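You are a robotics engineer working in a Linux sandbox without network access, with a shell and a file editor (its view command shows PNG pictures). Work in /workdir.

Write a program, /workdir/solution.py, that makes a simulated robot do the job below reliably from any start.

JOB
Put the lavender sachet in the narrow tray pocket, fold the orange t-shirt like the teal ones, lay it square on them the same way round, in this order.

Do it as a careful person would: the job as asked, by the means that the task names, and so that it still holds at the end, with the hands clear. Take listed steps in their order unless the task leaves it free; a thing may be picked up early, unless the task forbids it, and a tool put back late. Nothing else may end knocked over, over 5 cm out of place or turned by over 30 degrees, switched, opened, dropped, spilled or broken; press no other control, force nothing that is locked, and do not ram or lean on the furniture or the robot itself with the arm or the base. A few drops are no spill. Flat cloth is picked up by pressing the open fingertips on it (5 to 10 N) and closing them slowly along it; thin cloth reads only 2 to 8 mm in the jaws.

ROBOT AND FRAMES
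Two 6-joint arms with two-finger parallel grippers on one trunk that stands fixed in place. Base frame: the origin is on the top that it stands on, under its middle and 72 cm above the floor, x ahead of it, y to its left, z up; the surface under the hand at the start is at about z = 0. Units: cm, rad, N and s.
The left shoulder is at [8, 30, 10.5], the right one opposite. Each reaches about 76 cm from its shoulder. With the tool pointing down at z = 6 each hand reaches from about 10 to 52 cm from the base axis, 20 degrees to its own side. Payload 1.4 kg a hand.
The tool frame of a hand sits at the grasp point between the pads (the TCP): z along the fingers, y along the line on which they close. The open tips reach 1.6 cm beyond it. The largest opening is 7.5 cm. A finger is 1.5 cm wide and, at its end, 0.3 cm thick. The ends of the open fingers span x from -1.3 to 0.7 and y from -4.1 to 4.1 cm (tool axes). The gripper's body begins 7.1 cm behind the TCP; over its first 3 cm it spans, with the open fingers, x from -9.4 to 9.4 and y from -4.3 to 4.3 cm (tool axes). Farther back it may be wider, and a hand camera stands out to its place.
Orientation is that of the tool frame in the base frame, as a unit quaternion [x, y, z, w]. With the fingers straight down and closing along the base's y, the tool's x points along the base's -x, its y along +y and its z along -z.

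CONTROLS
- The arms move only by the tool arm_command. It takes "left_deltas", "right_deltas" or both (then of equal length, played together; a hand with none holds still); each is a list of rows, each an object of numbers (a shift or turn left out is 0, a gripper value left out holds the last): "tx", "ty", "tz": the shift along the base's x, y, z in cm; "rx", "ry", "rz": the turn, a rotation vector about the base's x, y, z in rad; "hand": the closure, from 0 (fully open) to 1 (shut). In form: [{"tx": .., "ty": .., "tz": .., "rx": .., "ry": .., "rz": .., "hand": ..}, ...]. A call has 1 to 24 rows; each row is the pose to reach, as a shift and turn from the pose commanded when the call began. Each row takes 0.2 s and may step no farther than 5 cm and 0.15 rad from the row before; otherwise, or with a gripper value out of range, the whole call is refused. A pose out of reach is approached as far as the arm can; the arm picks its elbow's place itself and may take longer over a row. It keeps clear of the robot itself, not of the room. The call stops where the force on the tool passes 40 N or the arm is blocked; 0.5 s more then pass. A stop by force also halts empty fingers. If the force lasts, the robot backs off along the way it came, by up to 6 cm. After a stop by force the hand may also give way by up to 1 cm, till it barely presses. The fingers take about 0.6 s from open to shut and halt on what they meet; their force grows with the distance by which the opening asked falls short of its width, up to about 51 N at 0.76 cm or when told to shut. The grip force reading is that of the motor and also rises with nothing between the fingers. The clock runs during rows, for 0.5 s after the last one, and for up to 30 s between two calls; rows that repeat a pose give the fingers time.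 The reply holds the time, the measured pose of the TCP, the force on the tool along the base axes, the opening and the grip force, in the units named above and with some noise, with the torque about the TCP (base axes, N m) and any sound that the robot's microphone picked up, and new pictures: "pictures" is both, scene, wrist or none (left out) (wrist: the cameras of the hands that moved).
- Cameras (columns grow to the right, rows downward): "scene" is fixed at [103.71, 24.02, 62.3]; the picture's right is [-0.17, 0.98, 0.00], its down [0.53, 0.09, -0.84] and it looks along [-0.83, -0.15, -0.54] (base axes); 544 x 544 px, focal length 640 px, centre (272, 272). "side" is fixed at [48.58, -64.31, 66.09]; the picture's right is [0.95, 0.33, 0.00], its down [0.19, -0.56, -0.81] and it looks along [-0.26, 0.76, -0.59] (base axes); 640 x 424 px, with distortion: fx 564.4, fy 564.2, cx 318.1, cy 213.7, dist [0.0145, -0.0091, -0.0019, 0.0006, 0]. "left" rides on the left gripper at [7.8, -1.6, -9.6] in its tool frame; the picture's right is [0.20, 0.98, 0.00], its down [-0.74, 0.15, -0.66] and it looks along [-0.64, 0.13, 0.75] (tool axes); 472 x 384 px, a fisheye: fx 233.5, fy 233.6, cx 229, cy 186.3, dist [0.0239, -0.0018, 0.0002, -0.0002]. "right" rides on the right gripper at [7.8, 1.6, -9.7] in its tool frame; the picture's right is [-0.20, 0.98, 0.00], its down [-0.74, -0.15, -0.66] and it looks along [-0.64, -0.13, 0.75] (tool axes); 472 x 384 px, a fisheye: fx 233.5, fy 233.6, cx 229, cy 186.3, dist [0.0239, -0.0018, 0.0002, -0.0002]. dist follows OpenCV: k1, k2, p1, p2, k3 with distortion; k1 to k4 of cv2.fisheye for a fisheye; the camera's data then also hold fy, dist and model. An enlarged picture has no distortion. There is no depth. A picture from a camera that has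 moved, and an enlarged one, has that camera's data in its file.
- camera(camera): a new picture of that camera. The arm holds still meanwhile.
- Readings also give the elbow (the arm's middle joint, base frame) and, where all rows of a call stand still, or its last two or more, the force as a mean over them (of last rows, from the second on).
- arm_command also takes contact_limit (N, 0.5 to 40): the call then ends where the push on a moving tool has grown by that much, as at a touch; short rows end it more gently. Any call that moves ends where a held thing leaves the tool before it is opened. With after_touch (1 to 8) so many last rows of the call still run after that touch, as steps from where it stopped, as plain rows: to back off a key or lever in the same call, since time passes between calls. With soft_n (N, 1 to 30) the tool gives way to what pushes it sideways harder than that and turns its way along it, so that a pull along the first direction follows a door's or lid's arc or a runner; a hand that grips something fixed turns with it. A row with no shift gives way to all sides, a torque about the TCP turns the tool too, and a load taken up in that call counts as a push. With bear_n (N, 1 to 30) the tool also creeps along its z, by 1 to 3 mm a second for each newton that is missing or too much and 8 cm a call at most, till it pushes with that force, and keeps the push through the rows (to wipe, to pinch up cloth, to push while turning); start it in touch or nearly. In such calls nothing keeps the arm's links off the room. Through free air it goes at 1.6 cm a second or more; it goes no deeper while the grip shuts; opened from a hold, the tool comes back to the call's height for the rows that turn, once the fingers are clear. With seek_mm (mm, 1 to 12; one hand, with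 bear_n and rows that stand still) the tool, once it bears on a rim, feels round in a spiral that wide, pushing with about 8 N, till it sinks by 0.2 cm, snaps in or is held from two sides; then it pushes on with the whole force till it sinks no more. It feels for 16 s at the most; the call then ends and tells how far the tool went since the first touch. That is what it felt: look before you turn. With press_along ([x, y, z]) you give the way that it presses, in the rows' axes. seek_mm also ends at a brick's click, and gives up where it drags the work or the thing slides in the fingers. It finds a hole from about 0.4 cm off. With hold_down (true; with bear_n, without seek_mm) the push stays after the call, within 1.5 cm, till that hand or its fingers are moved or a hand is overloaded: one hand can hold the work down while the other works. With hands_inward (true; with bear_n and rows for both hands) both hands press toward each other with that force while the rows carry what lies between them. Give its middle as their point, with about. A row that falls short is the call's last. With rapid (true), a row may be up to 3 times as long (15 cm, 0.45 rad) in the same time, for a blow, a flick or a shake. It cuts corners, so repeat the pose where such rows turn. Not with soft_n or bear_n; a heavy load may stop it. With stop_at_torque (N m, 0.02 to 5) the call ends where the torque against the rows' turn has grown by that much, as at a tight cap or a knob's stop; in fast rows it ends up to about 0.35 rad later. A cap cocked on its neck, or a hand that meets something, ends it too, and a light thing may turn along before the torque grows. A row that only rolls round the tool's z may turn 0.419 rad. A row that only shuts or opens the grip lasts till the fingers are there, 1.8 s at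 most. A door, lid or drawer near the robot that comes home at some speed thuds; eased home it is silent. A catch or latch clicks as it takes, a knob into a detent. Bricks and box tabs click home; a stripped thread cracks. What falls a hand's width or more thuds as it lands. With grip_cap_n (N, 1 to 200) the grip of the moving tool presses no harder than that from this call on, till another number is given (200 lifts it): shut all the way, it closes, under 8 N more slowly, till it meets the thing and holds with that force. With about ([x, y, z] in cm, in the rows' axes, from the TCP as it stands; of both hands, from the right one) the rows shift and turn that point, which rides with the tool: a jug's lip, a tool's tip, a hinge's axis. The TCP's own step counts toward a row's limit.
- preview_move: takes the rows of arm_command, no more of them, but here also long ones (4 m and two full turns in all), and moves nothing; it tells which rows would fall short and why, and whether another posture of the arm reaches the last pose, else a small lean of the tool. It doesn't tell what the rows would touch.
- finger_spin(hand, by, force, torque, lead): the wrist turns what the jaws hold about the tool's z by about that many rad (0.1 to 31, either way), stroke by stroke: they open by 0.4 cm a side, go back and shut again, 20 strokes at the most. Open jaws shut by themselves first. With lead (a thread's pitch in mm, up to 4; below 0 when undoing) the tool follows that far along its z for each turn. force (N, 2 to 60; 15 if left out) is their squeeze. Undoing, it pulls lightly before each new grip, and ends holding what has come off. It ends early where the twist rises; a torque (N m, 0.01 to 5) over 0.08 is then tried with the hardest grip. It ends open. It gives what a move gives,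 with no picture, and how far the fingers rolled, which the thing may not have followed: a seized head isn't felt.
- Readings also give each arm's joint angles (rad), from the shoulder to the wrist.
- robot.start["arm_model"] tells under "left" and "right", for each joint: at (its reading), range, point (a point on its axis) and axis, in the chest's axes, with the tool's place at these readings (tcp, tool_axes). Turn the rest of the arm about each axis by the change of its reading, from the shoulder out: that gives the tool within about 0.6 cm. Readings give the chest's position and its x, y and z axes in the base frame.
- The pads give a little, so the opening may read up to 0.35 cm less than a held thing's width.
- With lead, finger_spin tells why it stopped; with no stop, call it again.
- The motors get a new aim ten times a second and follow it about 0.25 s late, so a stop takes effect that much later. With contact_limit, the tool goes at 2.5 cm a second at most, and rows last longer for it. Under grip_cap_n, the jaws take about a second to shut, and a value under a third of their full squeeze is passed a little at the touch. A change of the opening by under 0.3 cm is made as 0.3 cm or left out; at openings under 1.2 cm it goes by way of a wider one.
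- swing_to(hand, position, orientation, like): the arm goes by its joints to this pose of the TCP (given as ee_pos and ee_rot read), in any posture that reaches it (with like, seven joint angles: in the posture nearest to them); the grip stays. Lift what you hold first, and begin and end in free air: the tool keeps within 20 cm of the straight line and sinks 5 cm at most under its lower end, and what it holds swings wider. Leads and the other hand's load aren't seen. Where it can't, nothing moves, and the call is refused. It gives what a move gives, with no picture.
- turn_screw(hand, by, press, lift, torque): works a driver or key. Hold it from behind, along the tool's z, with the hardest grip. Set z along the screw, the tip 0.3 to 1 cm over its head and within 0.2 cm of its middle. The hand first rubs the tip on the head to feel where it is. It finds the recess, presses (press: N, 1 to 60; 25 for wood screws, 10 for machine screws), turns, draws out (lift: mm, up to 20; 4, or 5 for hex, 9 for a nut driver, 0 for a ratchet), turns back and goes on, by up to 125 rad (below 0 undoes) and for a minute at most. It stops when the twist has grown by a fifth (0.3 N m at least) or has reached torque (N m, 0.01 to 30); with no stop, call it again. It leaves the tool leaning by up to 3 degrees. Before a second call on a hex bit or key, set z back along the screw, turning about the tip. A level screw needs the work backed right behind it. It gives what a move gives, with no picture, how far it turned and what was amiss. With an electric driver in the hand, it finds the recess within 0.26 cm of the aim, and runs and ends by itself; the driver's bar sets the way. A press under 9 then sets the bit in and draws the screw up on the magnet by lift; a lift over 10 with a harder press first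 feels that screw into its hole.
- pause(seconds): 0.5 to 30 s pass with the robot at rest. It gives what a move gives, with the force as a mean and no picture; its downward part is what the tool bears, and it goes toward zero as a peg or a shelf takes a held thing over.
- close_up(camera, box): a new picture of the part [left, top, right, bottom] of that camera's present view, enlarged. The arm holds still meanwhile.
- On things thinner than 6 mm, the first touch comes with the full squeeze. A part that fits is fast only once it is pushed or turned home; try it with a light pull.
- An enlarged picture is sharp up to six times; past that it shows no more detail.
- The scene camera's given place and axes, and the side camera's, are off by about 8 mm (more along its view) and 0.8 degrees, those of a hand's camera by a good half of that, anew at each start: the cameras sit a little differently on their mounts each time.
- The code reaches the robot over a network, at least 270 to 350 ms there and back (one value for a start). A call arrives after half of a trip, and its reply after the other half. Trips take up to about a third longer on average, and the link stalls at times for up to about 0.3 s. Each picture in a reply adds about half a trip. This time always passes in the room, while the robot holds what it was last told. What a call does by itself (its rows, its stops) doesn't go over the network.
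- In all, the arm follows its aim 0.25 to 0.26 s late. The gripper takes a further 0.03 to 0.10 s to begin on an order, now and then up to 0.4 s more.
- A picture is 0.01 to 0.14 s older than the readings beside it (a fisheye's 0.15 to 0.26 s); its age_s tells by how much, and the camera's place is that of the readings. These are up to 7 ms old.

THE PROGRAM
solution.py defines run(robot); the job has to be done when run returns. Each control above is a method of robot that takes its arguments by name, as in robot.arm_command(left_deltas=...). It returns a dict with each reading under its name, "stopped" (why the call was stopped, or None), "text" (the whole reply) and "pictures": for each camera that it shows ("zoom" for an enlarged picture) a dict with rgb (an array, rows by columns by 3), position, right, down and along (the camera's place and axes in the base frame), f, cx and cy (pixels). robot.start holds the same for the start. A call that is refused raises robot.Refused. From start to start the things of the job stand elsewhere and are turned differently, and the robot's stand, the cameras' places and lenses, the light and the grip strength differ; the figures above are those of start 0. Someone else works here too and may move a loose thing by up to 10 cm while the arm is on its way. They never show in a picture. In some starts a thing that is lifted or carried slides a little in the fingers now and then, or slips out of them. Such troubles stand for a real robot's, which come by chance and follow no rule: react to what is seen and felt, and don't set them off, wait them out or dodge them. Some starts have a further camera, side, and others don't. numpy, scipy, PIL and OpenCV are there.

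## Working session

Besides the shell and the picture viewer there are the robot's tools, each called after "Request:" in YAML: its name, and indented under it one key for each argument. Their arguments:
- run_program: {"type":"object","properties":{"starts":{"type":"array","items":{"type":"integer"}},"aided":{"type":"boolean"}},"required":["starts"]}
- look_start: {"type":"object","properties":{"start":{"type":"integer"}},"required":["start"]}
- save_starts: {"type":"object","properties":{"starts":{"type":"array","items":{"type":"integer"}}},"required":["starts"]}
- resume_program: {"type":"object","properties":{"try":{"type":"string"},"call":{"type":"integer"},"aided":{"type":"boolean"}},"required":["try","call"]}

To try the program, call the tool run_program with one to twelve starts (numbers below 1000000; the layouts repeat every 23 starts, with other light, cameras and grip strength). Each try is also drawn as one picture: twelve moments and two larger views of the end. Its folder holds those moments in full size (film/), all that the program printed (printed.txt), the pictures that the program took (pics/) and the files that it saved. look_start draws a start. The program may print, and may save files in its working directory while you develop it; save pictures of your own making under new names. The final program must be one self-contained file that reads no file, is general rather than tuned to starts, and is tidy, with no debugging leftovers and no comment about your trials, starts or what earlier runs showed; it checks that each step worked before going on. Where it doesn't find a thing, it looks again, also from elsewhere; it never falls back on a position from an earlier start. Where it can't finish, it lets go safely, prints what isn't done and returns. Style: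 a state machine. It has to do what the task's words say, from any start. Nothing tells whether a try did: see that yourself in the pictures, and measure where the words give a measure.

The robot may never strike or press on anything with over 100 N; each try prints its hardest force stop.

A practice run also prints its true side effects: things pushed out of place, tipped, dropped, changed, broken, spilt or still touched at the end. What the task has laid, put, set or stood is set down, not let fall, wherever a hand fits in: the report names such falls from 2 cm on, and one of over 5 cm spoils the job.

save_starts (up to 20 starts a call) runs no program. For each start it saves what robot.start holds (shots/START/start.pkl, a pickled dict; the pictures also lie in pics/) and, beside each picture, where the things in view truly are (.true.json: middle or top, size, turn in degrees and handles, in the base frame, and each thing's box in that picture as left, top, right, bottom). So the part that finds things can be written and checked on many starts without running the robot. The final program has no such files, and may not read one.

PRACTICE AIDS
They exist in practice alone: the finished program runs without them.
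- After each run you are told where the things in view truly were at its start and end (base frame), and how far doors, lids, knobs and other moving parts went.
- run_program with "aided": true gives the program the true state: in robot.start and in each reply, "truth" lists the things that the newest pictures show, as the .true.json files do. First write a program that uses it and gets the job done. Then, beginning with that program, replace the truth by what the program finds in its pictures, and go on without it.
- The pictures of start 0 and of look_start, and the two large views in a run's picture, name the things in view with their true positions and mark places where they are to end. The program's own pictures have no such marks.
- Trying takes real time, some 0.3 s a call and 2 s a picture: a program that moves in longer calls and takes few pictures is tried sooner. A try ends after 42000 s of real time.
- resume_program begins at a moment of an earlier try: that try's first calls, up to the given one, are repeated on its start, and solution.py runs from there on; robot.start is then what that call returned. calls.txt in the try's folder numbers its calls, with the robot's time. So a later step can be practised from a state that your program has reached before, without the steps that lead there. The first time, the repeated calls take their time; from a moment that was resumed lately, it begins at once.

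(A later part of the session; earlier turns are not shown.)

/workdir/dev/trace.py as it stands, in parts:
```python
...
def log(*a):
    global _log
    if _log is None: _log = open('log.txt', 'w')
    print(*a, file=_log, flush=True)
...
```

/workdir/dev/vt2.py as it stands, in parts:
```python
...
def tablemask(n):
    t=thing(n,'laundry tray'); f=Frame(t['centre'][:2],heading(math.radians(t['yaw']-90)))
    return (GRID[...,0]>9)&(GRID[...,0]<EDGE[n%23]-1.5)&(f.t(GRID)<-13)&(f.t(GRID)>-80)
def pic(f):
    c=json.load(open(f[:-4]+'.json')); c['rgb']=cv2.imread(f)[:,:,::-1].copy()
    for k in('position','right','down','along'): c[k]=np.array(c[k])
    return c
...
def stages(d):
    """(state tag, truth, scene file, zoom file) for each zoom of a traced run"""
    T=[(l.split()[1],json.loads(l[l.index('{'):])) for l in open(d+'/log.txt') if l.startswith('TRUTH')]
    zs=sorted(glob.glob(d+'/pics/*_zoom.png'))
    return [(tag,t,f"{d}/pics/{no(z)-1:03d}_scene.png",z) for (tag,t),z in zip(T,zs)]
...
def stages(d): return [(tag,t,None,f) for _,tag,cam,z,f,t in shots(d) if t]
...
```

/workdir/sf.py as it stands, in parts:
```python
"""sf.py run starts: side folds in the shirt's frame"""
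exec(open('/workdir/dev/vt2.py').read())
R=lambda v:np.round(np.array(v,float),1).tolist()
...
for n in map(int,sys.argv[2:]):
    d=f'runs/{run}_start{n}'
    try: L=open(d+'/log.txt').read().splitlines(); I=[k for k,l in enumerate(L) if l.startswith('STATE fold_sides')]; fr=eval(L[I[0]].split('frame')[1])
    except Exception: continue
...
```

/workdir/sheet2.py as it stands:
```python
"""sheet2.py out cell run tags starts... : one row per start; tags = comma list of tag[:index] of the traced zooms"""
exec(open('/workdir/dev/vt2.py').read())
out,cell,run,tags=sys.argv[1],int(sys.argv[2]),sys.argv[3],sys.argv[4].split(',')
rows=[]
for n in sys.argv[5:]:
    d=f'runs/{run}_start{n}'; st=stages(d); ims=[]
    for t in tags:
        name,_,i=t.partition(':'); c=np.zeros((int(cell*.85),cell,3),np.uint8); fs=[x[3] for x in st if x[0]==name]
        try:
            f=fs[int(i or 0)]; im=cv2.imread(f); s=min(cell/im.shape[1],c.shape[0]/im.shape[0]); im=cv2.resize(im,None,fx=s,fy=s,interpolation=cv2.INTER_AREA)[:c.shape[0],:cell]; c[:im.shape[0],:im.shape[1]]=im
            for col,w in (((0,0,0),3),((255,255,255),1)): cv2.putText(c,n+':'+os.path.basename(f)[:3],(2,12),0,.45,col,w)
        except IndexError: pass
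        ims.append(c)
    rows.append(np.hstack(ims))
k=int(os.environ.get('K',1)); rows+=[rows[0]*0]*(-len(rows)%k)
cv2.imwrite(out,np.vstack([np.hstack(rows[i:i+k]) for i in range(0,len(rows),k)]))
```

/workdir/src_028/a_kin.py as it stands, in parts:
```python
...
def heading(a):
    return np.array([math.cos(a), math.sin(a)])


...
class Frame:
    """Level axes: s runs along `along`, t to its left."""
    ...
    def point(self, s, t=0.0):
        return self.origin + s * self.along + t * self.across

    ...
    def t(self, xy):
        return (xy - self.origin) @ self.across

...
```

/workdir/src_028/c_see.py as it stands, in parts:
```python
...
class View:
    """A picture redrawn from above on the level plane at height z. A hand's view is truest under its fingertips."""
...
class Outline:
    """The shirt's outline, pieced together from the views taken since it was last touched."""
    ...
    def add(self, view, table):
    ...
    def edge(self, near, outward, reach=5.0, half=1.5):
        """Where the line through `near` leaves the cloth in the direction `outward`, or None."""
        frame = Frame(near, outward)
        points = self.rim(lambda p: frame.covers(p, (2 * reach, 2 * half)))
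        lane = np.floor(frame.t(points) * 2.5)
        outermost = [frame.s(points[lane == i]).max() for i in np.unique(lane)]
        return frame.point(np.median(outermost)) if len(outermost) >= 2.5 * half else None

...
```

```bash
cd /workdir && cat src/b_arms.py; sed -n 321,405p src/d_job.py
```

```text
# ---------------------------------------------------------------- motion

# One hand's goal in a step: what is None stays as it is, and the step takes at least `rows` rows.
To = namedtuple('To', 'p R jaws rows', defaults=(None, None, None, 1))
WIDE_OPEN = 7.5


class Arms:
    """Moves the fingertips along straight lines, turning the hands where they must to stay clear."""

    def __init__(self, robot):
        self.robot, self.reading, self.space = robot, dict(robot.start, pictures=dict(robot.start['pictures'])), Space()
        self.aim = {hand: self.pose(hand) for hand in HANDS}
        self.jaws = {hand: self.width(hand) for hand in HANDS}

    def pose(self, hand):
        R = Rotation.from_quat(self.reading[hand + '_ee_rot']).as_matrix()
        return np.array(self.reading[hand + '_ee_pos'], float) + TIP * R[:, 2], R

    def width(self, hand):
        return self.reading[hand + '_grip_width']

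    def choose(self, wishes):
        resting = [spheres(hand, *self.aim[hand]) for hand in HANDS if hand not in wishes]
        return self.space.choose(wishes, *resting)

    def move(self, *steps, stride=4.7, look=False, **options):
        """Plays steps, each a dict of hand -> To; with `look`, the hands come to rest and take pictures."""
        rows = self.plan(steps, stride)
        if look:
            rows = {hand: poses + poses[-1:] * 2 for hand, poses in rows.items()}
        count = max(map(len, rows.values()))
        for i in range(0, count, 24):
            if look and i + 24 >= count:
                options['pictures'] = 'wrist'
            self.send({hand: poses[i:i + 24] for hand, poses in rows.items()}, options)

    def plan(self, steps, stride):
        hands = [hand for hand in HANDS if any(hand in step for step in steps)]
        rows = {hand: [(*self.aim[hand], self.jaws[hand])] for hand in hands}
        for step in steps:
            start = {hand: To(*rows[hand][-1]) for hand in hands}
            goal = {hand: To(*(a if b is None else b for a, b in zip(start[hand], step.get(hand, To())))) for hand in hands}
            ends = {hand: (np.array([goal[hand].p], float), np.array([goal[hand].R])) for hand in hands}
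            self.make_feasible(ends, 0.02)
            shift = {hand: ends[hand][0][0] - start[hand].p for hand in hands}
            spin = {hand: turn_between(start[hand].R, ends[hand][1][0]) for hand in hands}
            n = math.ceil(max(max(goal[hand].rows, norm(shift[hand]) / stride, norm(spin[hand]) / 0.14) for hand in hands))
            f = np.arange(1, n + 1)[:, None] / n
            line = {hand: (start[hand].p + f * shift[hand], turn(f * spin[hand]) @ start[hand].R) for hand in hands}
            self.make_feasible(line, 0.0)
            for hand in hands:
                rows[hand] += zip(*line[hand], start[hand].jaws + f[:, 0] * (goal[hand].jaws - start[hand].jaws))
        return self.subdivided(rows)

    def make_feasible(self, poses, margin):
        """Turns the hands in rows of poses as far as needed; the arm that reaches less far gives way."""
        order = sorted(poses, key=lambda hand: -norm(poses[hand][0][-1, :2] - BASE[hand]))
        second = OTHER[order[0]]
        other = spheres(second, *poses.get(second, self.aim[second]))
        if second in poses:
            other[:, SHOULDER.stop - 1:, 2] = 1000.0
        for hand in order:
            ps, Rs = poses[hand]
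            for i in np.nonzero(~self.space.allows(hand, ps, Rs, margin, other))[0]:
                Rs[i] = self.space.fit(hand, ps[i], Rs[i], margin, other[i] if other.ndim == 3 else other)
            other = spheres(hand, ps, Rs)

    @staticmethod
    def subdivided(rows):
        """Splits rows that turn farther than the robot accepts."""
        out = {hand: [] for hand in rows}
        for i in range(1, max(map(len, rows.values()))):
            spin = {hand: turn_between(poses[i - 1][1], poses[i][1]) for hand, poses in rows.items()}
            n = max(1, *(math.ceil(norm(v) / 0.148) for v in spin.values()))
            for hand, poses in rows.items():
                (p0, R0, jaws0), (p1, _, jaws1) = poses[i - 1:i + 1]
                for f in np.arange(1, n + 1) / n:
                    out[hand].append((p0 + f * (p1 - p0), turn(f * spin[hand]) @ R0, jaws0 + f * (jaws1 - jaws0)))
        return out

    def send(self, rows, options):
        deltas = {}
        for hand, poses in rows.items():
            p0, R0 = self.aim[hand]
            values = [(*(p - p0 - TIP * (R - R0)[:, 2]), *turn_between(R0, R), np.clip(1 - jaws / WIDE_OPEN, 0, 1))
                      for p, R, jaws in poses]
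            deltas[hand + '_deltas'] = [dict(zip(('tx', 'ty', 'tz', 'rx', 'ry', 'rz', 'hand'), map(float, v))) for v in values]
        try:
            reply = self.robot.arm_command(**deltas, **options)
            fault = reply['stopped'] or ('a hand fell short' if 'out of reach' in reply['text'] else None)
        except self.robot.Refused as refusal:
            reply, fault = self.robot.pause(seconds=0.5), str(refusal)
        self.reading.update(reply, pictures=dict(reply.get('pictures') or {}))
        for hand, poses in rows.items():
            if fault:
                gripping = self.jaws[hand] == poses[-1][2] == 0 or self.width(hand) < 1.2
                self.aim[hand], self.jaws[hand] = self.pose(hand), 0.0 if gripping else self.width(hand)
            else:
                self.aim[hand], self.jaws[hand] = poses[-1][:2], poses[-1][2]
        if fault:
            raise (Slipped if 'left the tool' in fault else Trouble)(fault)
        return angle(along * np.sign(along @ heading(azimuth('left', xy) - 0.3)))

    def line_up(self, sachet):
        """Brings the left hand over the sachet, turned to close across it, and follows it if it lies elsewhere by now."""
        for _ in range(4):
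            aimed, hover = sachet, 5.4 + self.arms.space.height(sachet.origin)
            self.arms.move({'left': To(at(aimed.origin, hover + 3), tool(self.sachet_yaw(aimed.origin, aimed.along)), WIDE_OPEN)},
                           {'left': To(at(aimed.origin, hover), rows=2)}, look=True)
            sachet = self.eyes.hand('left', 1.4).sachet()
            if sachet is None:
                break
            if norm(sachet.origin - aimed.origin) < 1.4 and abs(sachet.along @ aimed.across) < 0.3:
                return sachet
        raise Trouble('the sachet is no longer where it was seen')

    def stow_sachet(self):
        arms, seen = self.arms, self.find_sachet()
        sachet = self.line_up(seen)
        if self.in_pocket(sachet):
            return self.sachet_stowed()
        if norm(sachet.origin - seen.origin) < 2.5:
            self.eyes.calibrate(at(seen.origin, 1.3), at(sachet.origin, 1.3))
        arms.move({'left': To(at(sachet.origin, arms.aim['left'][0][2] - 1), rows=2)}, {'left': To(at(sachet.origin, 0.7), rows=5)})
        arms.move({'left': To(jaws=0)}, grip_cap_n=12)
        width = arms.width('left')
        if not 1.7 < width < 4.7:
            arms.move({'left': To(jaws=WIDE_OPEN, rows=3)}, {'left': To(at(sachet.origin, 9))})
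            raise Trouble('the fingers missed the sachet')
        gripped_at, final_yaw = np.clip(arms.pose('left')[0][2], 0.7, 1.5), self.sachet_yaw(self.pocket.origin, self.pocket.across)
        place, gate, high = self.pocket.origin, self.pocket.point(1.5, -11), gripped_at + 3.7
        arms.move({'left': To(at(sachet.origin, high), rows=2)}, {'left': To(at(gate, high), tool((angle(-arms.aim['left'][1][:, 0]) + final_yaw) / 2))},
                  {'left': To(at(place, high), tool(final_yaw))}, stride=3.0)
        # A hand that stops too high has met a wall of the pocket.
        for shift in (0.0, 0.7, -0.7, 1.4, -1.4, 0.0):
            place = self.pocket.point(shift)
            arms.move({'left': To(at(arms.aim['left'][0], high), rows=2)}, {'left': To(at(place, high), rows=2)},
                      {'left': To(at(place, 1.3), rows=5)}, {'left': To()})
            if arms.pose('left')[0][2] < max(gripped_at + POCKET_FLOOR, 1.7) + 0.55:
                break
        arms.move({'left': To(jaws=min(width + 1.3, 4.9), rows=3)}, {'left': To(at(place, 6.5), rows=4)}, {'left': To(jaws=WIDE_OPEN, rows=2)},
                  grip_cap_n=200, look=True)
        return self.check_sachet

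    def in_pocket(self, sachet):
        return sachet is not None and self.pocket.covers(sachet.origin, (4.0, 16)) and abs(sachet.along @ self.pocket.along) < 0.45

    def check_sachet(self):
        return self.sachet_stowed() if self.in_pocket(self.eyes.hand('left', 1.7).sachet()) else self.stow_sachet

    def sachet_stowed(self):
        self.done('sachet')
        self.park()
        self.find_table()
        return self.take_first_sleeve

    # ---- spreading the shirt

    def find_table(self):
        self.table_edge = self.eyes.scene(0.0).table_edge(self.lane) + 0.4
        self.table = self.beside_tray & (GRID[..., 0] < self.table_edge - 1.2)

    def take_first_sleeve(self):
        """Lifts the sleeve that sticks out of the heap toward the tray, which draws the other one out."""
        outline, outward = self.overview(), heading(1.9)
        corner = outline.corner(outward, outline.middle(), 25)
        if corner is None:
            raise Trouble('no sleeve shows')
        inward = unit(self.overview(4.0).middle() - corner) - outward
        self.pinch({'left': Grip(corner, heading(2.05), inward, corner=True, bite=3.5, doubt=6.0, turned=[-1])})
        y = np.clip(corner[1] + 21, self.lane + 14, self.lane + 22)
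        self.carry(self.shifted(['left'], lambda hand: np.zeros(2), 5.4, rows=2), {'left': To([32, y - 5, 16.5], tool(-0.6))},
                   {'left': To([33, y, 28.5], tool(-0.5))})
        return self.spread_by_sleeves

    def spread_by_sleeves(self):
        """Hangs the shirt between its sleeves and lays it down, the hem toward the robot."""
        around = self.arms.aim['left'][0][:2] - [3, 24]
        corner = self.scene_outline(0.3).corner(heading(-1.9), around, 11)
        if corner is None:
            raise Trouble("the second sleeve doesn't show")
        self.pinch({'right': Grip(corner, heading(-2.2), heading(0.8), corner=True, bite=3.4, turned=[1])})
        far = min(55, self.table_edge - 3.5)
        self.carry(self.shifted(['right'], lambda hand: np.zeros(2), 5.4, rows=2),
                   self.abreast(28, 34, 30.5), self.abreast(24, 41, 38.5, rows=4))
        self.carry(self.abreast(30, 41, 27.5), self.abreast(far - 12, 41, 12.5), self.abreast(far, 41, 2.0))
```

```bash
cd /workdir && K=1 python sheet2.py /tmp/a.png 300 028 check_flat:-1,fold_sides:0,fold_sides:1,fold_sides:2,fold_sides:3 0 1 19 5
```

```text
(no output)
```

View /tmp/a.png

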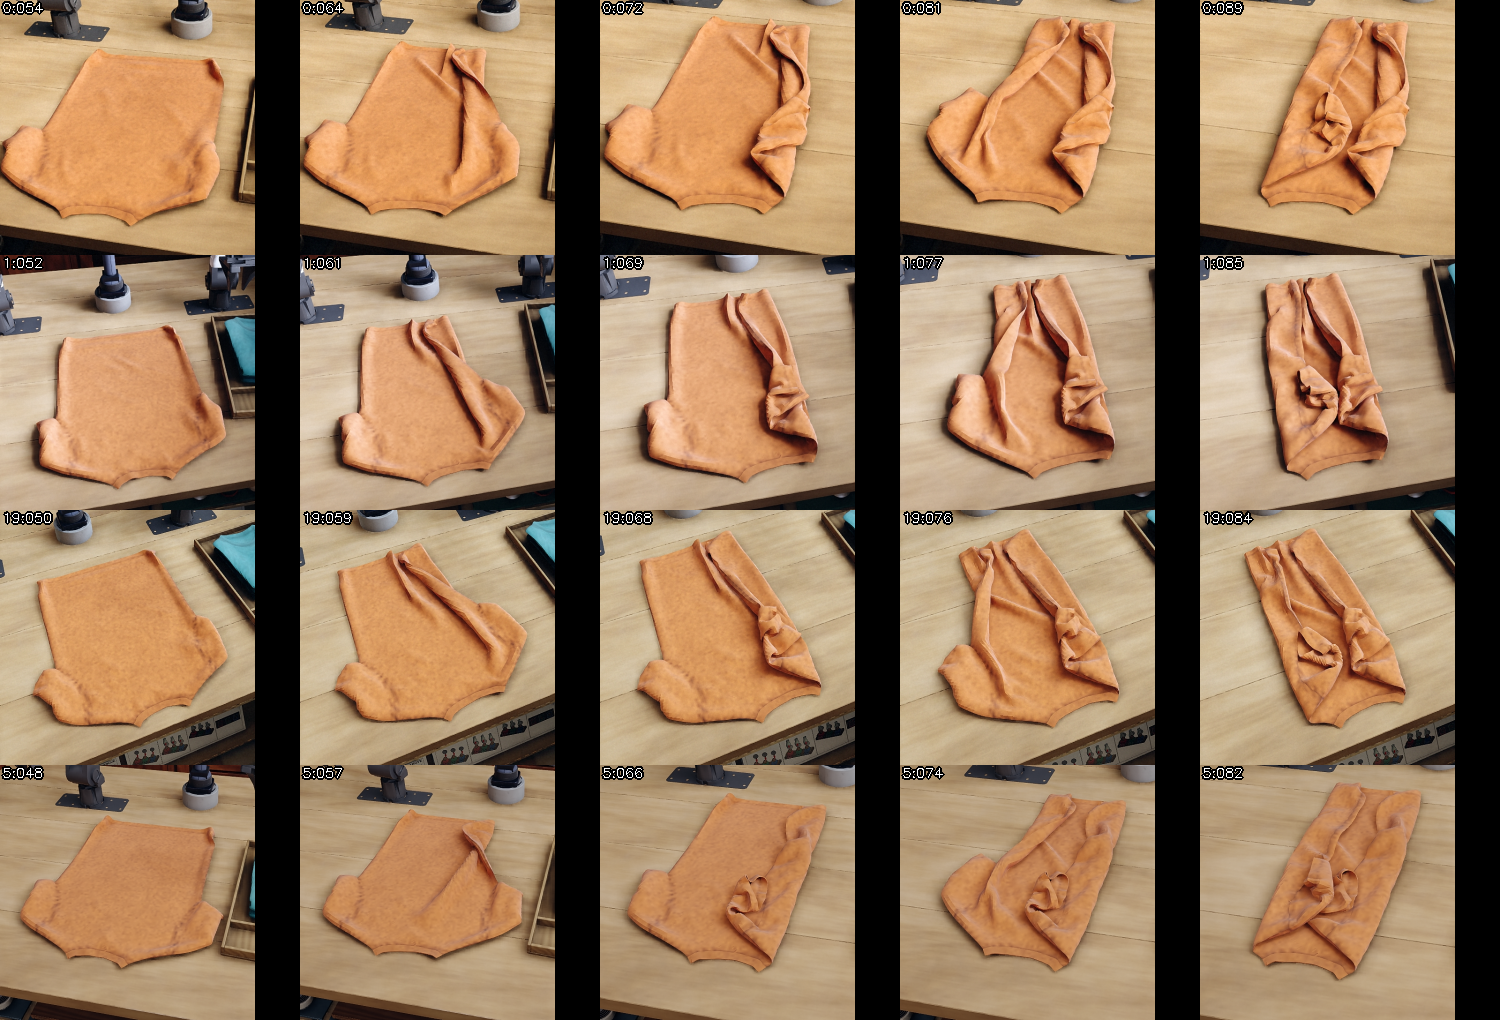

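```bash
cd /workdir && cat dev/v014.py | head -40; grep -n -A28 "def fold_sides" src_014/d_job.py | head -70; grep -h VARIANT runs/013_start*/log.txt | head -12
```

```text
ORDER = [0, 1, 2, 3, 4, 5, 8, 10, 12, 14, 20, 15]
def variants(job, n):
    v = ORDER.index(n) if n in ORDER else n
    job.TWO_HANDED = v % 4 != 3
    job.DIP, job.SLIDE = ((0.75, 2.8), (0.95, 3.5), (0.42, 1.8))[v % 3]
    log('VARIANT two', job.TWO_HANDED, 'dip', job.DIP, 'slide', job.SLIDE)
379:    def fold_sides(self):
380-        """Folds in a side that isn't folded yet: its own hand takes the sleeve, the other one the hem's corner."""
381-        outline, shirt = self.overview(0.5), self.shirt
382-        for hand in HANDS:
383-            sleeve, hem = (self.overhang(outline, hand, stations) for stations in ((27, 30, 33), (3, 6)))
384-            outward, ways = SIDE[hand] * shirt.across, []
385-            if hem is not None and hem > 3.0:
386-                ways.append({hand: Grip(shirt.point(3.5) + (CREASE + hem) * outward, outward, -outward, bite=2.5, opening=3.2)})
387-            if sleeve is None or sleeve > 3.0:
388-                by_sleeve = Grip(shirt.point(30) + (CREASE + (sleeve or 9.5)) * outward, outward, -outward, bite=2.8, opening=3.6)
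389-                if ways and self.TWO_HANDED:
390-                    by_corner = Grip(self.near_corners(outline)[0][hand], outward - shirt.along, shirt.along - 0.7 * outward,
391-                                     corner=True, offset=-0.3 * outward, bite=2.9, opening=3.6, turned=[SIDE[hand]])
392-                    ways.insert(0, {hand: by_sleeve, OTHER[hand]: by_corner})
393-                ways.append({hand: by_sleeve})
394-            if ways:
395-                self.fold_side(hand, next(filter(self.can_pinch, ways), ways[-1]))
396-                return self.fold_sides
397-        return self.fold_in_half
398-
399-    def fold_side(self, side, grips):
400-        outward, landings = SIDE[side] * self.shirt.across, {}
401-        self.pinch(grips)
402-        for hand, grip in grips.items():
403-            held = grip.inside(grip.bite)
404-            landing = held - 2 * ((held - self.shirt.origin) @ outward - CREASE) * outward
405-            height = max(3.2, 0.36 * norm(landing - grip.middle()))
406-            landings[hand] = at(landing, 1.7 if self.shirt.s(held) > 15 else 1.3), lean(self.arms.aim[hand][1], outward, 0.45), height
407-        self.swing_over(landings)
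```

```bash
cd /workdir && cat dev/vt2.py | head -60; cat > pull.py <<'E'
"""pull.py run starts: sleeve reach before/after the hem fold, and hem crease"""
exec(open('/workdir/dev/vt2.py').read())
run=sys.argv[1]
for n in map(int,sys.argv[2:]):
    d=f'runs/{run}_start{n}'
    try: L=open(d+'/log.txt').read().splitlines(); fr=eval([l for l in L if l.startswith('STATE fold_sides')][0].split('frame')[1]); S=Frame(fr[:2],heading(math.radians(fr[2])))
    except Exception: continue
    st=stages(d); M=tablemask(n)
    def outl(x,z):
        o=Outline(); o.add(View(pic(x[3]),z),M); return o
    e=lambda o,s,sd,t0:(lambda p:np.nan if p is None else sd*S.t(p))(o.edge(S.point(s,sd*t0),sd*S.across,11,1.0))
    O=[outl([x for x in st if x[0]=='check_flat'][-1],0.8)]+[outl(x,0.8) for x in st if x[0]=='fold_sides'][:4]
    if len(O)<5: continue
    out=f'{n:4d}'
    for sd,(a,b,c) in ((1,(0,1,2)),(-1,(2,3,4))):
        out+=f" | hem {e(O[a],7,sd,15):.1f}>{e(O[b],3,sd,12):.1f} slv {e(O[a],30,sd,15):.1f}>{e(O[b],30,sd,15):.1f}>{max(e(O[c],s,sd,12) for s in (22,25,28,31)):.1f} mid {e(O[c],13,sd,12):.1f}"
    print(out)
E
for r in 025 027 028; do echo $r; python pull.py $r $(ls runs | grep ^$r | sed 's/.*start//'); done
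```

```text
"""helpers for offline vision tests (src version)"""
import sys,glob,json,re,time,pickle,os
for f in ('a_kin','b_arms','c_see'): exec(open(f'/workdir/src/{f}.py').read())
EDGE={0:62,1:62,2:62,3:62,4:62,5:67,6:62,7:62,8:62,9:60,10:67,11:62,12:62,13:59,14:62,15:54.5,16:67,17:62,18:59,19:62,20:62,21:62,22:62}
ORDER=[6,7,9,11,13,14,16,17,18,19,21,22]
def things(n): return json.load(open(f'/workdir/shots/{n%23}/pics/000_scene.true.json'))['things']
def thing(n,name): return max((t for t in things(n) if name in t['name']),key=lambda t:t.get('centre',[0,0,0])[2])
def tablemask(n):
    t=thing(n,'laundry tray'); f=Frame(t['centre'][:2],heading(math.radians(t['yaw']-90)))
    return (GRID[...,0]>9)&(GRID[...,0]<EDGE[n%23]-1.5)&(f.t(GRID)<-13)&(f.t(GRID)>-80)
def pic(f):
    c=json.load(open(f[:-4]+'.json')); c['rgb']=cv2.imread(f)[:,:,::-1].copy()
    for k in('position','right','down','along'): c[k]=np.array(c[k])
    return c
def tip(c,h):
    s=SIDE[h]; C=np.array([[.2*s,.98,0],[-.74,.15*s,-.66],[-.64,.13*s,.75]]); R=np.array([c['right'],c['down'],c['along']]).T@C
    U,_,V=np.linalg.svd(R); R=U@V
    return c['position']+R@[-7.8,1.6*s,11.25],R
_m={}
def handview(n,f,z):
    h='left' if 'left' in os.path.basename(f) else 'right'; c=pic(f); p,R=tip(c,h); d=os.path.dirname(f)
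    if (d,h) not in _m:
        c0=pic(f'{d}/000_{h}.png'); e=mount_error(c0,*tip(c0,h),7.5); _m[d,h]=np.zeros(3) if e is None else e
    c['position']=c['position']+R@_m[d,h]; return View(c,z,p)
def draw(v,centre,reach,mask=None,pts=(),text='',size=None,polys=()):
    im=(np.clip(v.rgb,0,1)*255).astype(np.uint8)[:,:,::-1].copy(); im[~v.seen]//=3
    px=lambda p:tuple(int(round(x)) for x in ((np.asarray(p)[:2]-CORNER)*SCALE)[::-1])
    if mask is not None: cv2.drawContours(im,cv2.findContours(mask.astype(np.uint8),cv2.RETR_LIST,cv2.CHAIN_APPROX_NONE)[0],-1,(255,0,0),1)
    for P,col in polys: cv2.polylines(im,[np.array([px(p) for p in P])],True,col,1)
    for p,col in pts:
        if p is not None: cv2.circle(im,px(p),2,col,-1)
    r=int(reach*SCALE); c=px(centre); im=cv2.copyMakeBorder(im,300,300,300,300,0)[c[1]+300-r:c[1]+300+r,c[0]+300-r:c[0]+300+r][::-1,::-1].copy()
    if size: im=cv2.resize(im,(size,size),interpolation=cv2.INTER_AREA if size<2*r else cv2.INTER_LINEAR)
    cv2.putText(im,text,(2,11),0,.4,(0,0,0),3); cv2.putText(im,text,(2,11),0,.4,(255,255,255),1); return im
def rect(f,size): return [f.point(a*size[0]/2,b*size[1]/2) for a,b in((1,1),(1,-1),(-1,-1),(-1,1))]
def grid(ims,cols,out='/tmp/a.png'):
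    ims=list(ims)+[ims[0]*0]*(-len(ims)%cols); cv2.imwrite(out,np.vstack([np.hstack(ims[i:i+cols]) for i in range(0,len(ims),cols)]))
def truths(d): return {l.split()[1]:json.loads(l[l.index('{'):]) for l in open(d+'/log.txt') if l.startswith('TRUTH')}
no=lambda f:int(os.path.basename(f)[:3])
def stages(d):
    """(state tag, truth, scene file, zoom file) for each zoom of a traced run"""
    T=[(l.split()[1],json.loads(l[l.index('{'):])) for l in open(d+'/log.txt') if l.startswith('TRUTH')]
    zs=sorted(glob.glob(d+'/pics/*_zoom.png'))
    return [(tag,t,f"{d}/pics/{no(z)-1:03d}_scene.png",z) for (tag,t),z in zip(T,zs)]
def pictures(d):
    """(state, camera, file) for each picture the program asked for, from the log"""
    L=open(d+'/log.txt').read().splitlines(); st=None; out=[]
    files={c:[f for f in sorted(glob.glob(d+f'/pics/*_{c}.png')) if no(f)>0] for c in('left','right','scene')}
    for l in L:
        if l.startswith('STATE'): st=l.split()[1]
        m=re.search(r' (scene|left|right|right/left|left/right)$',l) if l.startswith('[') else None
        if m:
            for c in m[1].split('/'):
                if files[c]: out.append((st,c,files[c].pop(0)))
    return out
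def shots(d):
    """(call, tag, camera, is_zoom, file, truth or None) for each picture of a run traced with PIC lines"""
    L=open(d+'/log.txt').read().splitlines(); files={}; out=[]
    for i,l in enumerate(L):
        if l.startswith('  PIC'):
025
 127 | hem 15.2>7.0 slv 19.3>17.1>9.2 mid 8.3 | hem 16.3>9.0 slv 19.1>17.5>9.8 mid 9.8
  15 | hem 14.3>13.2 slv 19.3>19.5>18.6 mid 9.2 | hem 14.7>14.4 slv 17.8>17.8>17.3 mid 9.6
  18 | hem 15.0>7.7 slv 17.8>17.1>8.5 mid 7.6 | hem 15.6>9.8 slv nan>nan>9.5 mid 10.0
  19 | hem 14.9>4.8 slv 17.6>15.9>8.0 mid 7.0 | hem 17.9>10.7 slv 20.2>19.2>11.5 mid 11.6
   2 | hem 18.5>11.5 slv 21.7>21.3>12.4 mid 11.6 | hem 12.0>5.3 slv 17.6>16.2>6.7 mid 7.8
  21 | hem 16.6>16.2 slv 19.5>19.5>18.3 mid 9.2 | hem 14.2>13.5 slv 19.5>19.5>17.1 mid 8.0
   3 | hem 14.8>8.7 slv 17.8>17.5>10.1 mid 9.9 | hem 15.6>7.9 slv 17.6>17.4>8.7 mid 8.9
   7 | hem 14.8>7.8 slv 15.3>14.1>9.0 mid 8.5 | hem 16.3>8.6 slv 22.7>23.3>10.2 mid 10.2
   9 | hem 18.9>10.4 slv 19.7>19.3>10.7 mid 11.1 | hem 13.5>6.4 slv 17.8>14.9>6.4 mid 7.5
027
   0 | hem 14.4>5.7 slv 15.3>14.7>9.4 mid 7.0 | hem 15.1>8.2 slv 20.1>17.1>9.4 mid 8.9
  10 | hem 15.8>8.0 slv 18.3>15.9>8.2 mid 8.2 | hem 16.1>10.0 slv 21.1>18.9>10.8 mid 10.9
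 114 | hem 15.8>9.1 slv 19.4>17.9>9.2 mid 9.3 | hem 15.3>7.9 slv 19.7>18.5>10.1 mid 10.0
 127 | hem 15.1>7.7 slv 18.2>16.4>9.0 mid 8.4 | hem 16.3>9.5 slv 21.8>18.1>9.9 mid 10.2
  13 | hem 15.7>14.7 slv 19.5>19.5>16.9 mid 7.3 | hem 15.5>14.9 slv 19.4>19.3>18.0 mid 8.4
  15 | hem 14.8>8.6 slv 19.0>16.4>9.5 mid 9.4 | hem 16.0>8.9 slv 17.6>16.8>9.3 mid 9.5
  16 | hem 15.0>8.1 slv 16.7>15.0>9.0 mid 8.9 | hem 14.8>8.5 slv 19.9>17.3>9.4 mid 9.3
  19 | hem 14.9>4.7 slv 18.8>16.0>7.9 mid 6.5 | hem 17.4>11.7 slv 21.7>21.4>11.8 mid 12.3
   2 | hem 18.5>11.3 slv 20.5>19.8>12.5 mid 11.7 | hem 12.1>5.6 slv 17.6>15.6>6.5 mid 7.0
  21 | hem 16.5>15.4 slv 18.4>18.4>18.8 mid 9.4 | hem 14.1>13.0 slv 18.3>18.3>17.6 mid 7.8
   5 | hem 15.3>9.0 slv 18.3>16.2>10.1 mid 9.7 | hem 14.5>8.4 slv 18.7>17.2>8.5 mid 8.9
   7 | hem 15.1>6.6 slv 17.2>15.6>9.2 mid 7.7 | hem 16.5>8.6 slv 22.2>20.2>9.6 mid 9.7
028
   0 | hem 14.3>5.1 slv 15.5>14.8>9.0 mid 6.4 | hem 15.0>8.9 slv 20.4>17.4>9.2 mid 9.1
   1 | hem 14.8>5.1 slv nan>15.0>6.9 mid 6.4 | hem 17.3>9.9 slv nan>18.6>10.4 mid 10.6
 114 | hem 16.3>9.1 slv 19.0>18.1>8.7 mid 9.0 | hem 15.6>7.6 slv 20.7>18.8>9.7 mid 10.6
  15 | hem 15.2>9.1 slv 18.7>16.7>9.1 mid 9.0 | hem 15.5>9.1 slv 18.7>16.3>9.2 mid 9.0
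  16 | hem 15.1>9.4 slv 19.1>17.8>9.0 mid 9.3 | hem 14.8>9.0 slv 19.0>18.6>9.5 mid 9.1
  18 | hem 14.3>7.4 slv 16.2>15.0>8.2 mid 7.7 | hem 16.1>8.5 slv nan>19.2>10.4 mid 9.4
  19 | hem 15.0>4.6 slv 17.9>15.2>7.4 mid 6.1 | hem 17.7>12.0 slv 23.0>20.1>11.9 mid 11.7
   2 | hem 18.5>11.2 slv 20.8>20.2>13.0 mid 11.5 | hem 12.2>5.2 slv 18.0>15.7>6.7 mid 7.3
  21 | hem 16.0>15.1 slv 18.4>18.4>19.1 mid 9.9 | hem 14.6>13.3 slv 19.2>19.1>16.8 mid 8.3
   5 | hem 15.6>8.8 slv 20.0>19.2>8.7 mid 8.5 | hem 14.8>8.6 slv 18.8>17.3>9.2 mid 9.1
   7 | hem 15.4>7.5 slv 16.5>15.5>9.2 mid 8.5 | hem 16.8>11.1 slv 21.5>18.4>9.4 mid 9.7
   9 | hem 18.7>11.6 slv 21.6>21.1>11.3 mid 11.4 | hem 13.7>6.5 slv 17.3>17.0>6.9 mid 7.8
```

```bash
cd /workdir && grep -e "PILE err" -e "GRIP.*corner" -e STATE runs/028_start9/log.txt | head -24 | cut -c1-150; grep "TRUTH check_flat" runs/028_start9/log.txt; grep -e "PILE err" -e "GRIP.*corner" runs/025_start9/log.txt | head -8 | cut -c1-150; K=1 python sheet2.py /tmp/a.png 400 028 spread_by_hem:0,check_flat:0,check_fold:0 9
```

```text
STATE survey frame None
  PILE err s -0.9 t 3.3 yaw -0.2 pocket -0.8
  PILE err s -1.0 t 0.5 yaw -0.2 pocket -0.9
  PILE err s -1.6 t 0.7 yaw -0.2 pocket -1.5
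STATE stow_sachet frame None
STATE check_sachet frame None
STATE take_first_sleeve frame None
  GRIP left [24.8, -15.0] moved [3.3, -0.4] corner2 scene_err [-5.3, 0.8] wrist_err [-2.0, 0.4] yaw 173 z [0.0, -0.0, -1.0]
STATE spread_by_sleeves frame None
  GRIP right [22.3, -19.5] moved [2.4, 1.7] corner3 scene_err [-1.6, -1.9] wrist_err [0.9, -0.2] yaw 136 z [0.0, -0.0, -1.0]
STATE spread_by_hem frame None
  GRIP left [22.6, 4.1] moved [0.0, 0.0] corner1 scene_err [-4.6, 0.3] wrist_err [-4.6, 0.3] yaw 22 z [-0.0, -0.0, -1.0]
  GRIP right [20.2, -26.6] moved [0.0, 0.0] corner0 scene_err [-3.9, -1.0] wrist_err [-3.9, -1.0] yaw -31 z [-0.0, 0.0, -1.0]
  GRIP left [26.9, 1.2] moved [4.3, -2.9] corner1 scene_err [-4.6, 0.3] wrist_err [-0.3, -2.6] yaw 22 z [-0.0, -0.0, -1.0]
  GRIP right [24.3, -26.1] moved [4.0, 0.5] corner0 scene_err [-3.8, -0.9] wrist_err [0.3, -0.4] yaw -31 z [-0.0, 0.0, -1.0]
STATE check_flat frame None
STATE fold_sides frame [11.7, -11.3, -1.5]
STATE fold_sides frame [11.7, -11.3, -1.5]
STATE fold_sides frame [11.7, -11.3, -1.5]
STATE fold_sides frame [11.7, -11.3, -1.5]
STATE fold_sides frame [11.7, -11.3, -1.5]
STATE fold_in_half frame [11.7, -11.3, -1.5]
STATE check_fold frame [11.9, -11.3, -1.9]
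STATE stack frame [11.9, -11.3, -0.8]
TRUTH check_flat 110.7 42 {"name": "orange t-shirt", "centre": [37.7, -12.1, 0.5], "corners": [[16.8, 2.9, 0.3], [15.0, -26.3, 0.2], [50.7, -31.1, 0.5], [52.8, 5.2, 1.2]], "top_z": 2.8, "own_corners": [[15.0, -26.3, 0.2], [17.5, 2.1, 0.2], [47.1, 3.1, 0.1], [47.3, -26.7, 0.1]], "lies_open": 0.91, "neck": [57.4, -12.4, 0.2]}
  PILE err s -0.9 t 3.3 yaw -0.2 pocket -0.8
  PILE err s -0.4 t 0.0 yaw -0.2 pocket -0.3
  PILE err s -0.2 t 0.2 yaw -0.2 pocket -0.1
  GRIP left [24.8, -15.0] moved [-0.3, -0.8] corner2 scene_err [-1.8, 1.2] wrist_err [-2.0, 0.4] yaw -175 z [0.1, 0.01, -1.0]
  GRIP right [22.4, -16.4] moved [0.3, 1.3] corner3 scene_err [0.7, -1.6] wrist_err [1.0, -0.3] yaw 136 z [0.0, -0.0, -1.0]
  GRIP left [30.2, 4.2] moved [2.6, -0.1] corner1 scene_err [-2.3, 0.4] wrist_err [0.3, 0.2] yaw 17 z [-0.0, -0.0, -1.0]
  GRIP right [25.0, -25.8] moved [2.5, -0.1] corner0 scene_err [-2.2, -0.7] wrist_err [0.2, -0.8] yaw -36 z [-0.0, 0.0, -1.0]
  PILE err s 1.0 t 0.5 yaw 1.6 pocket 1.0
```

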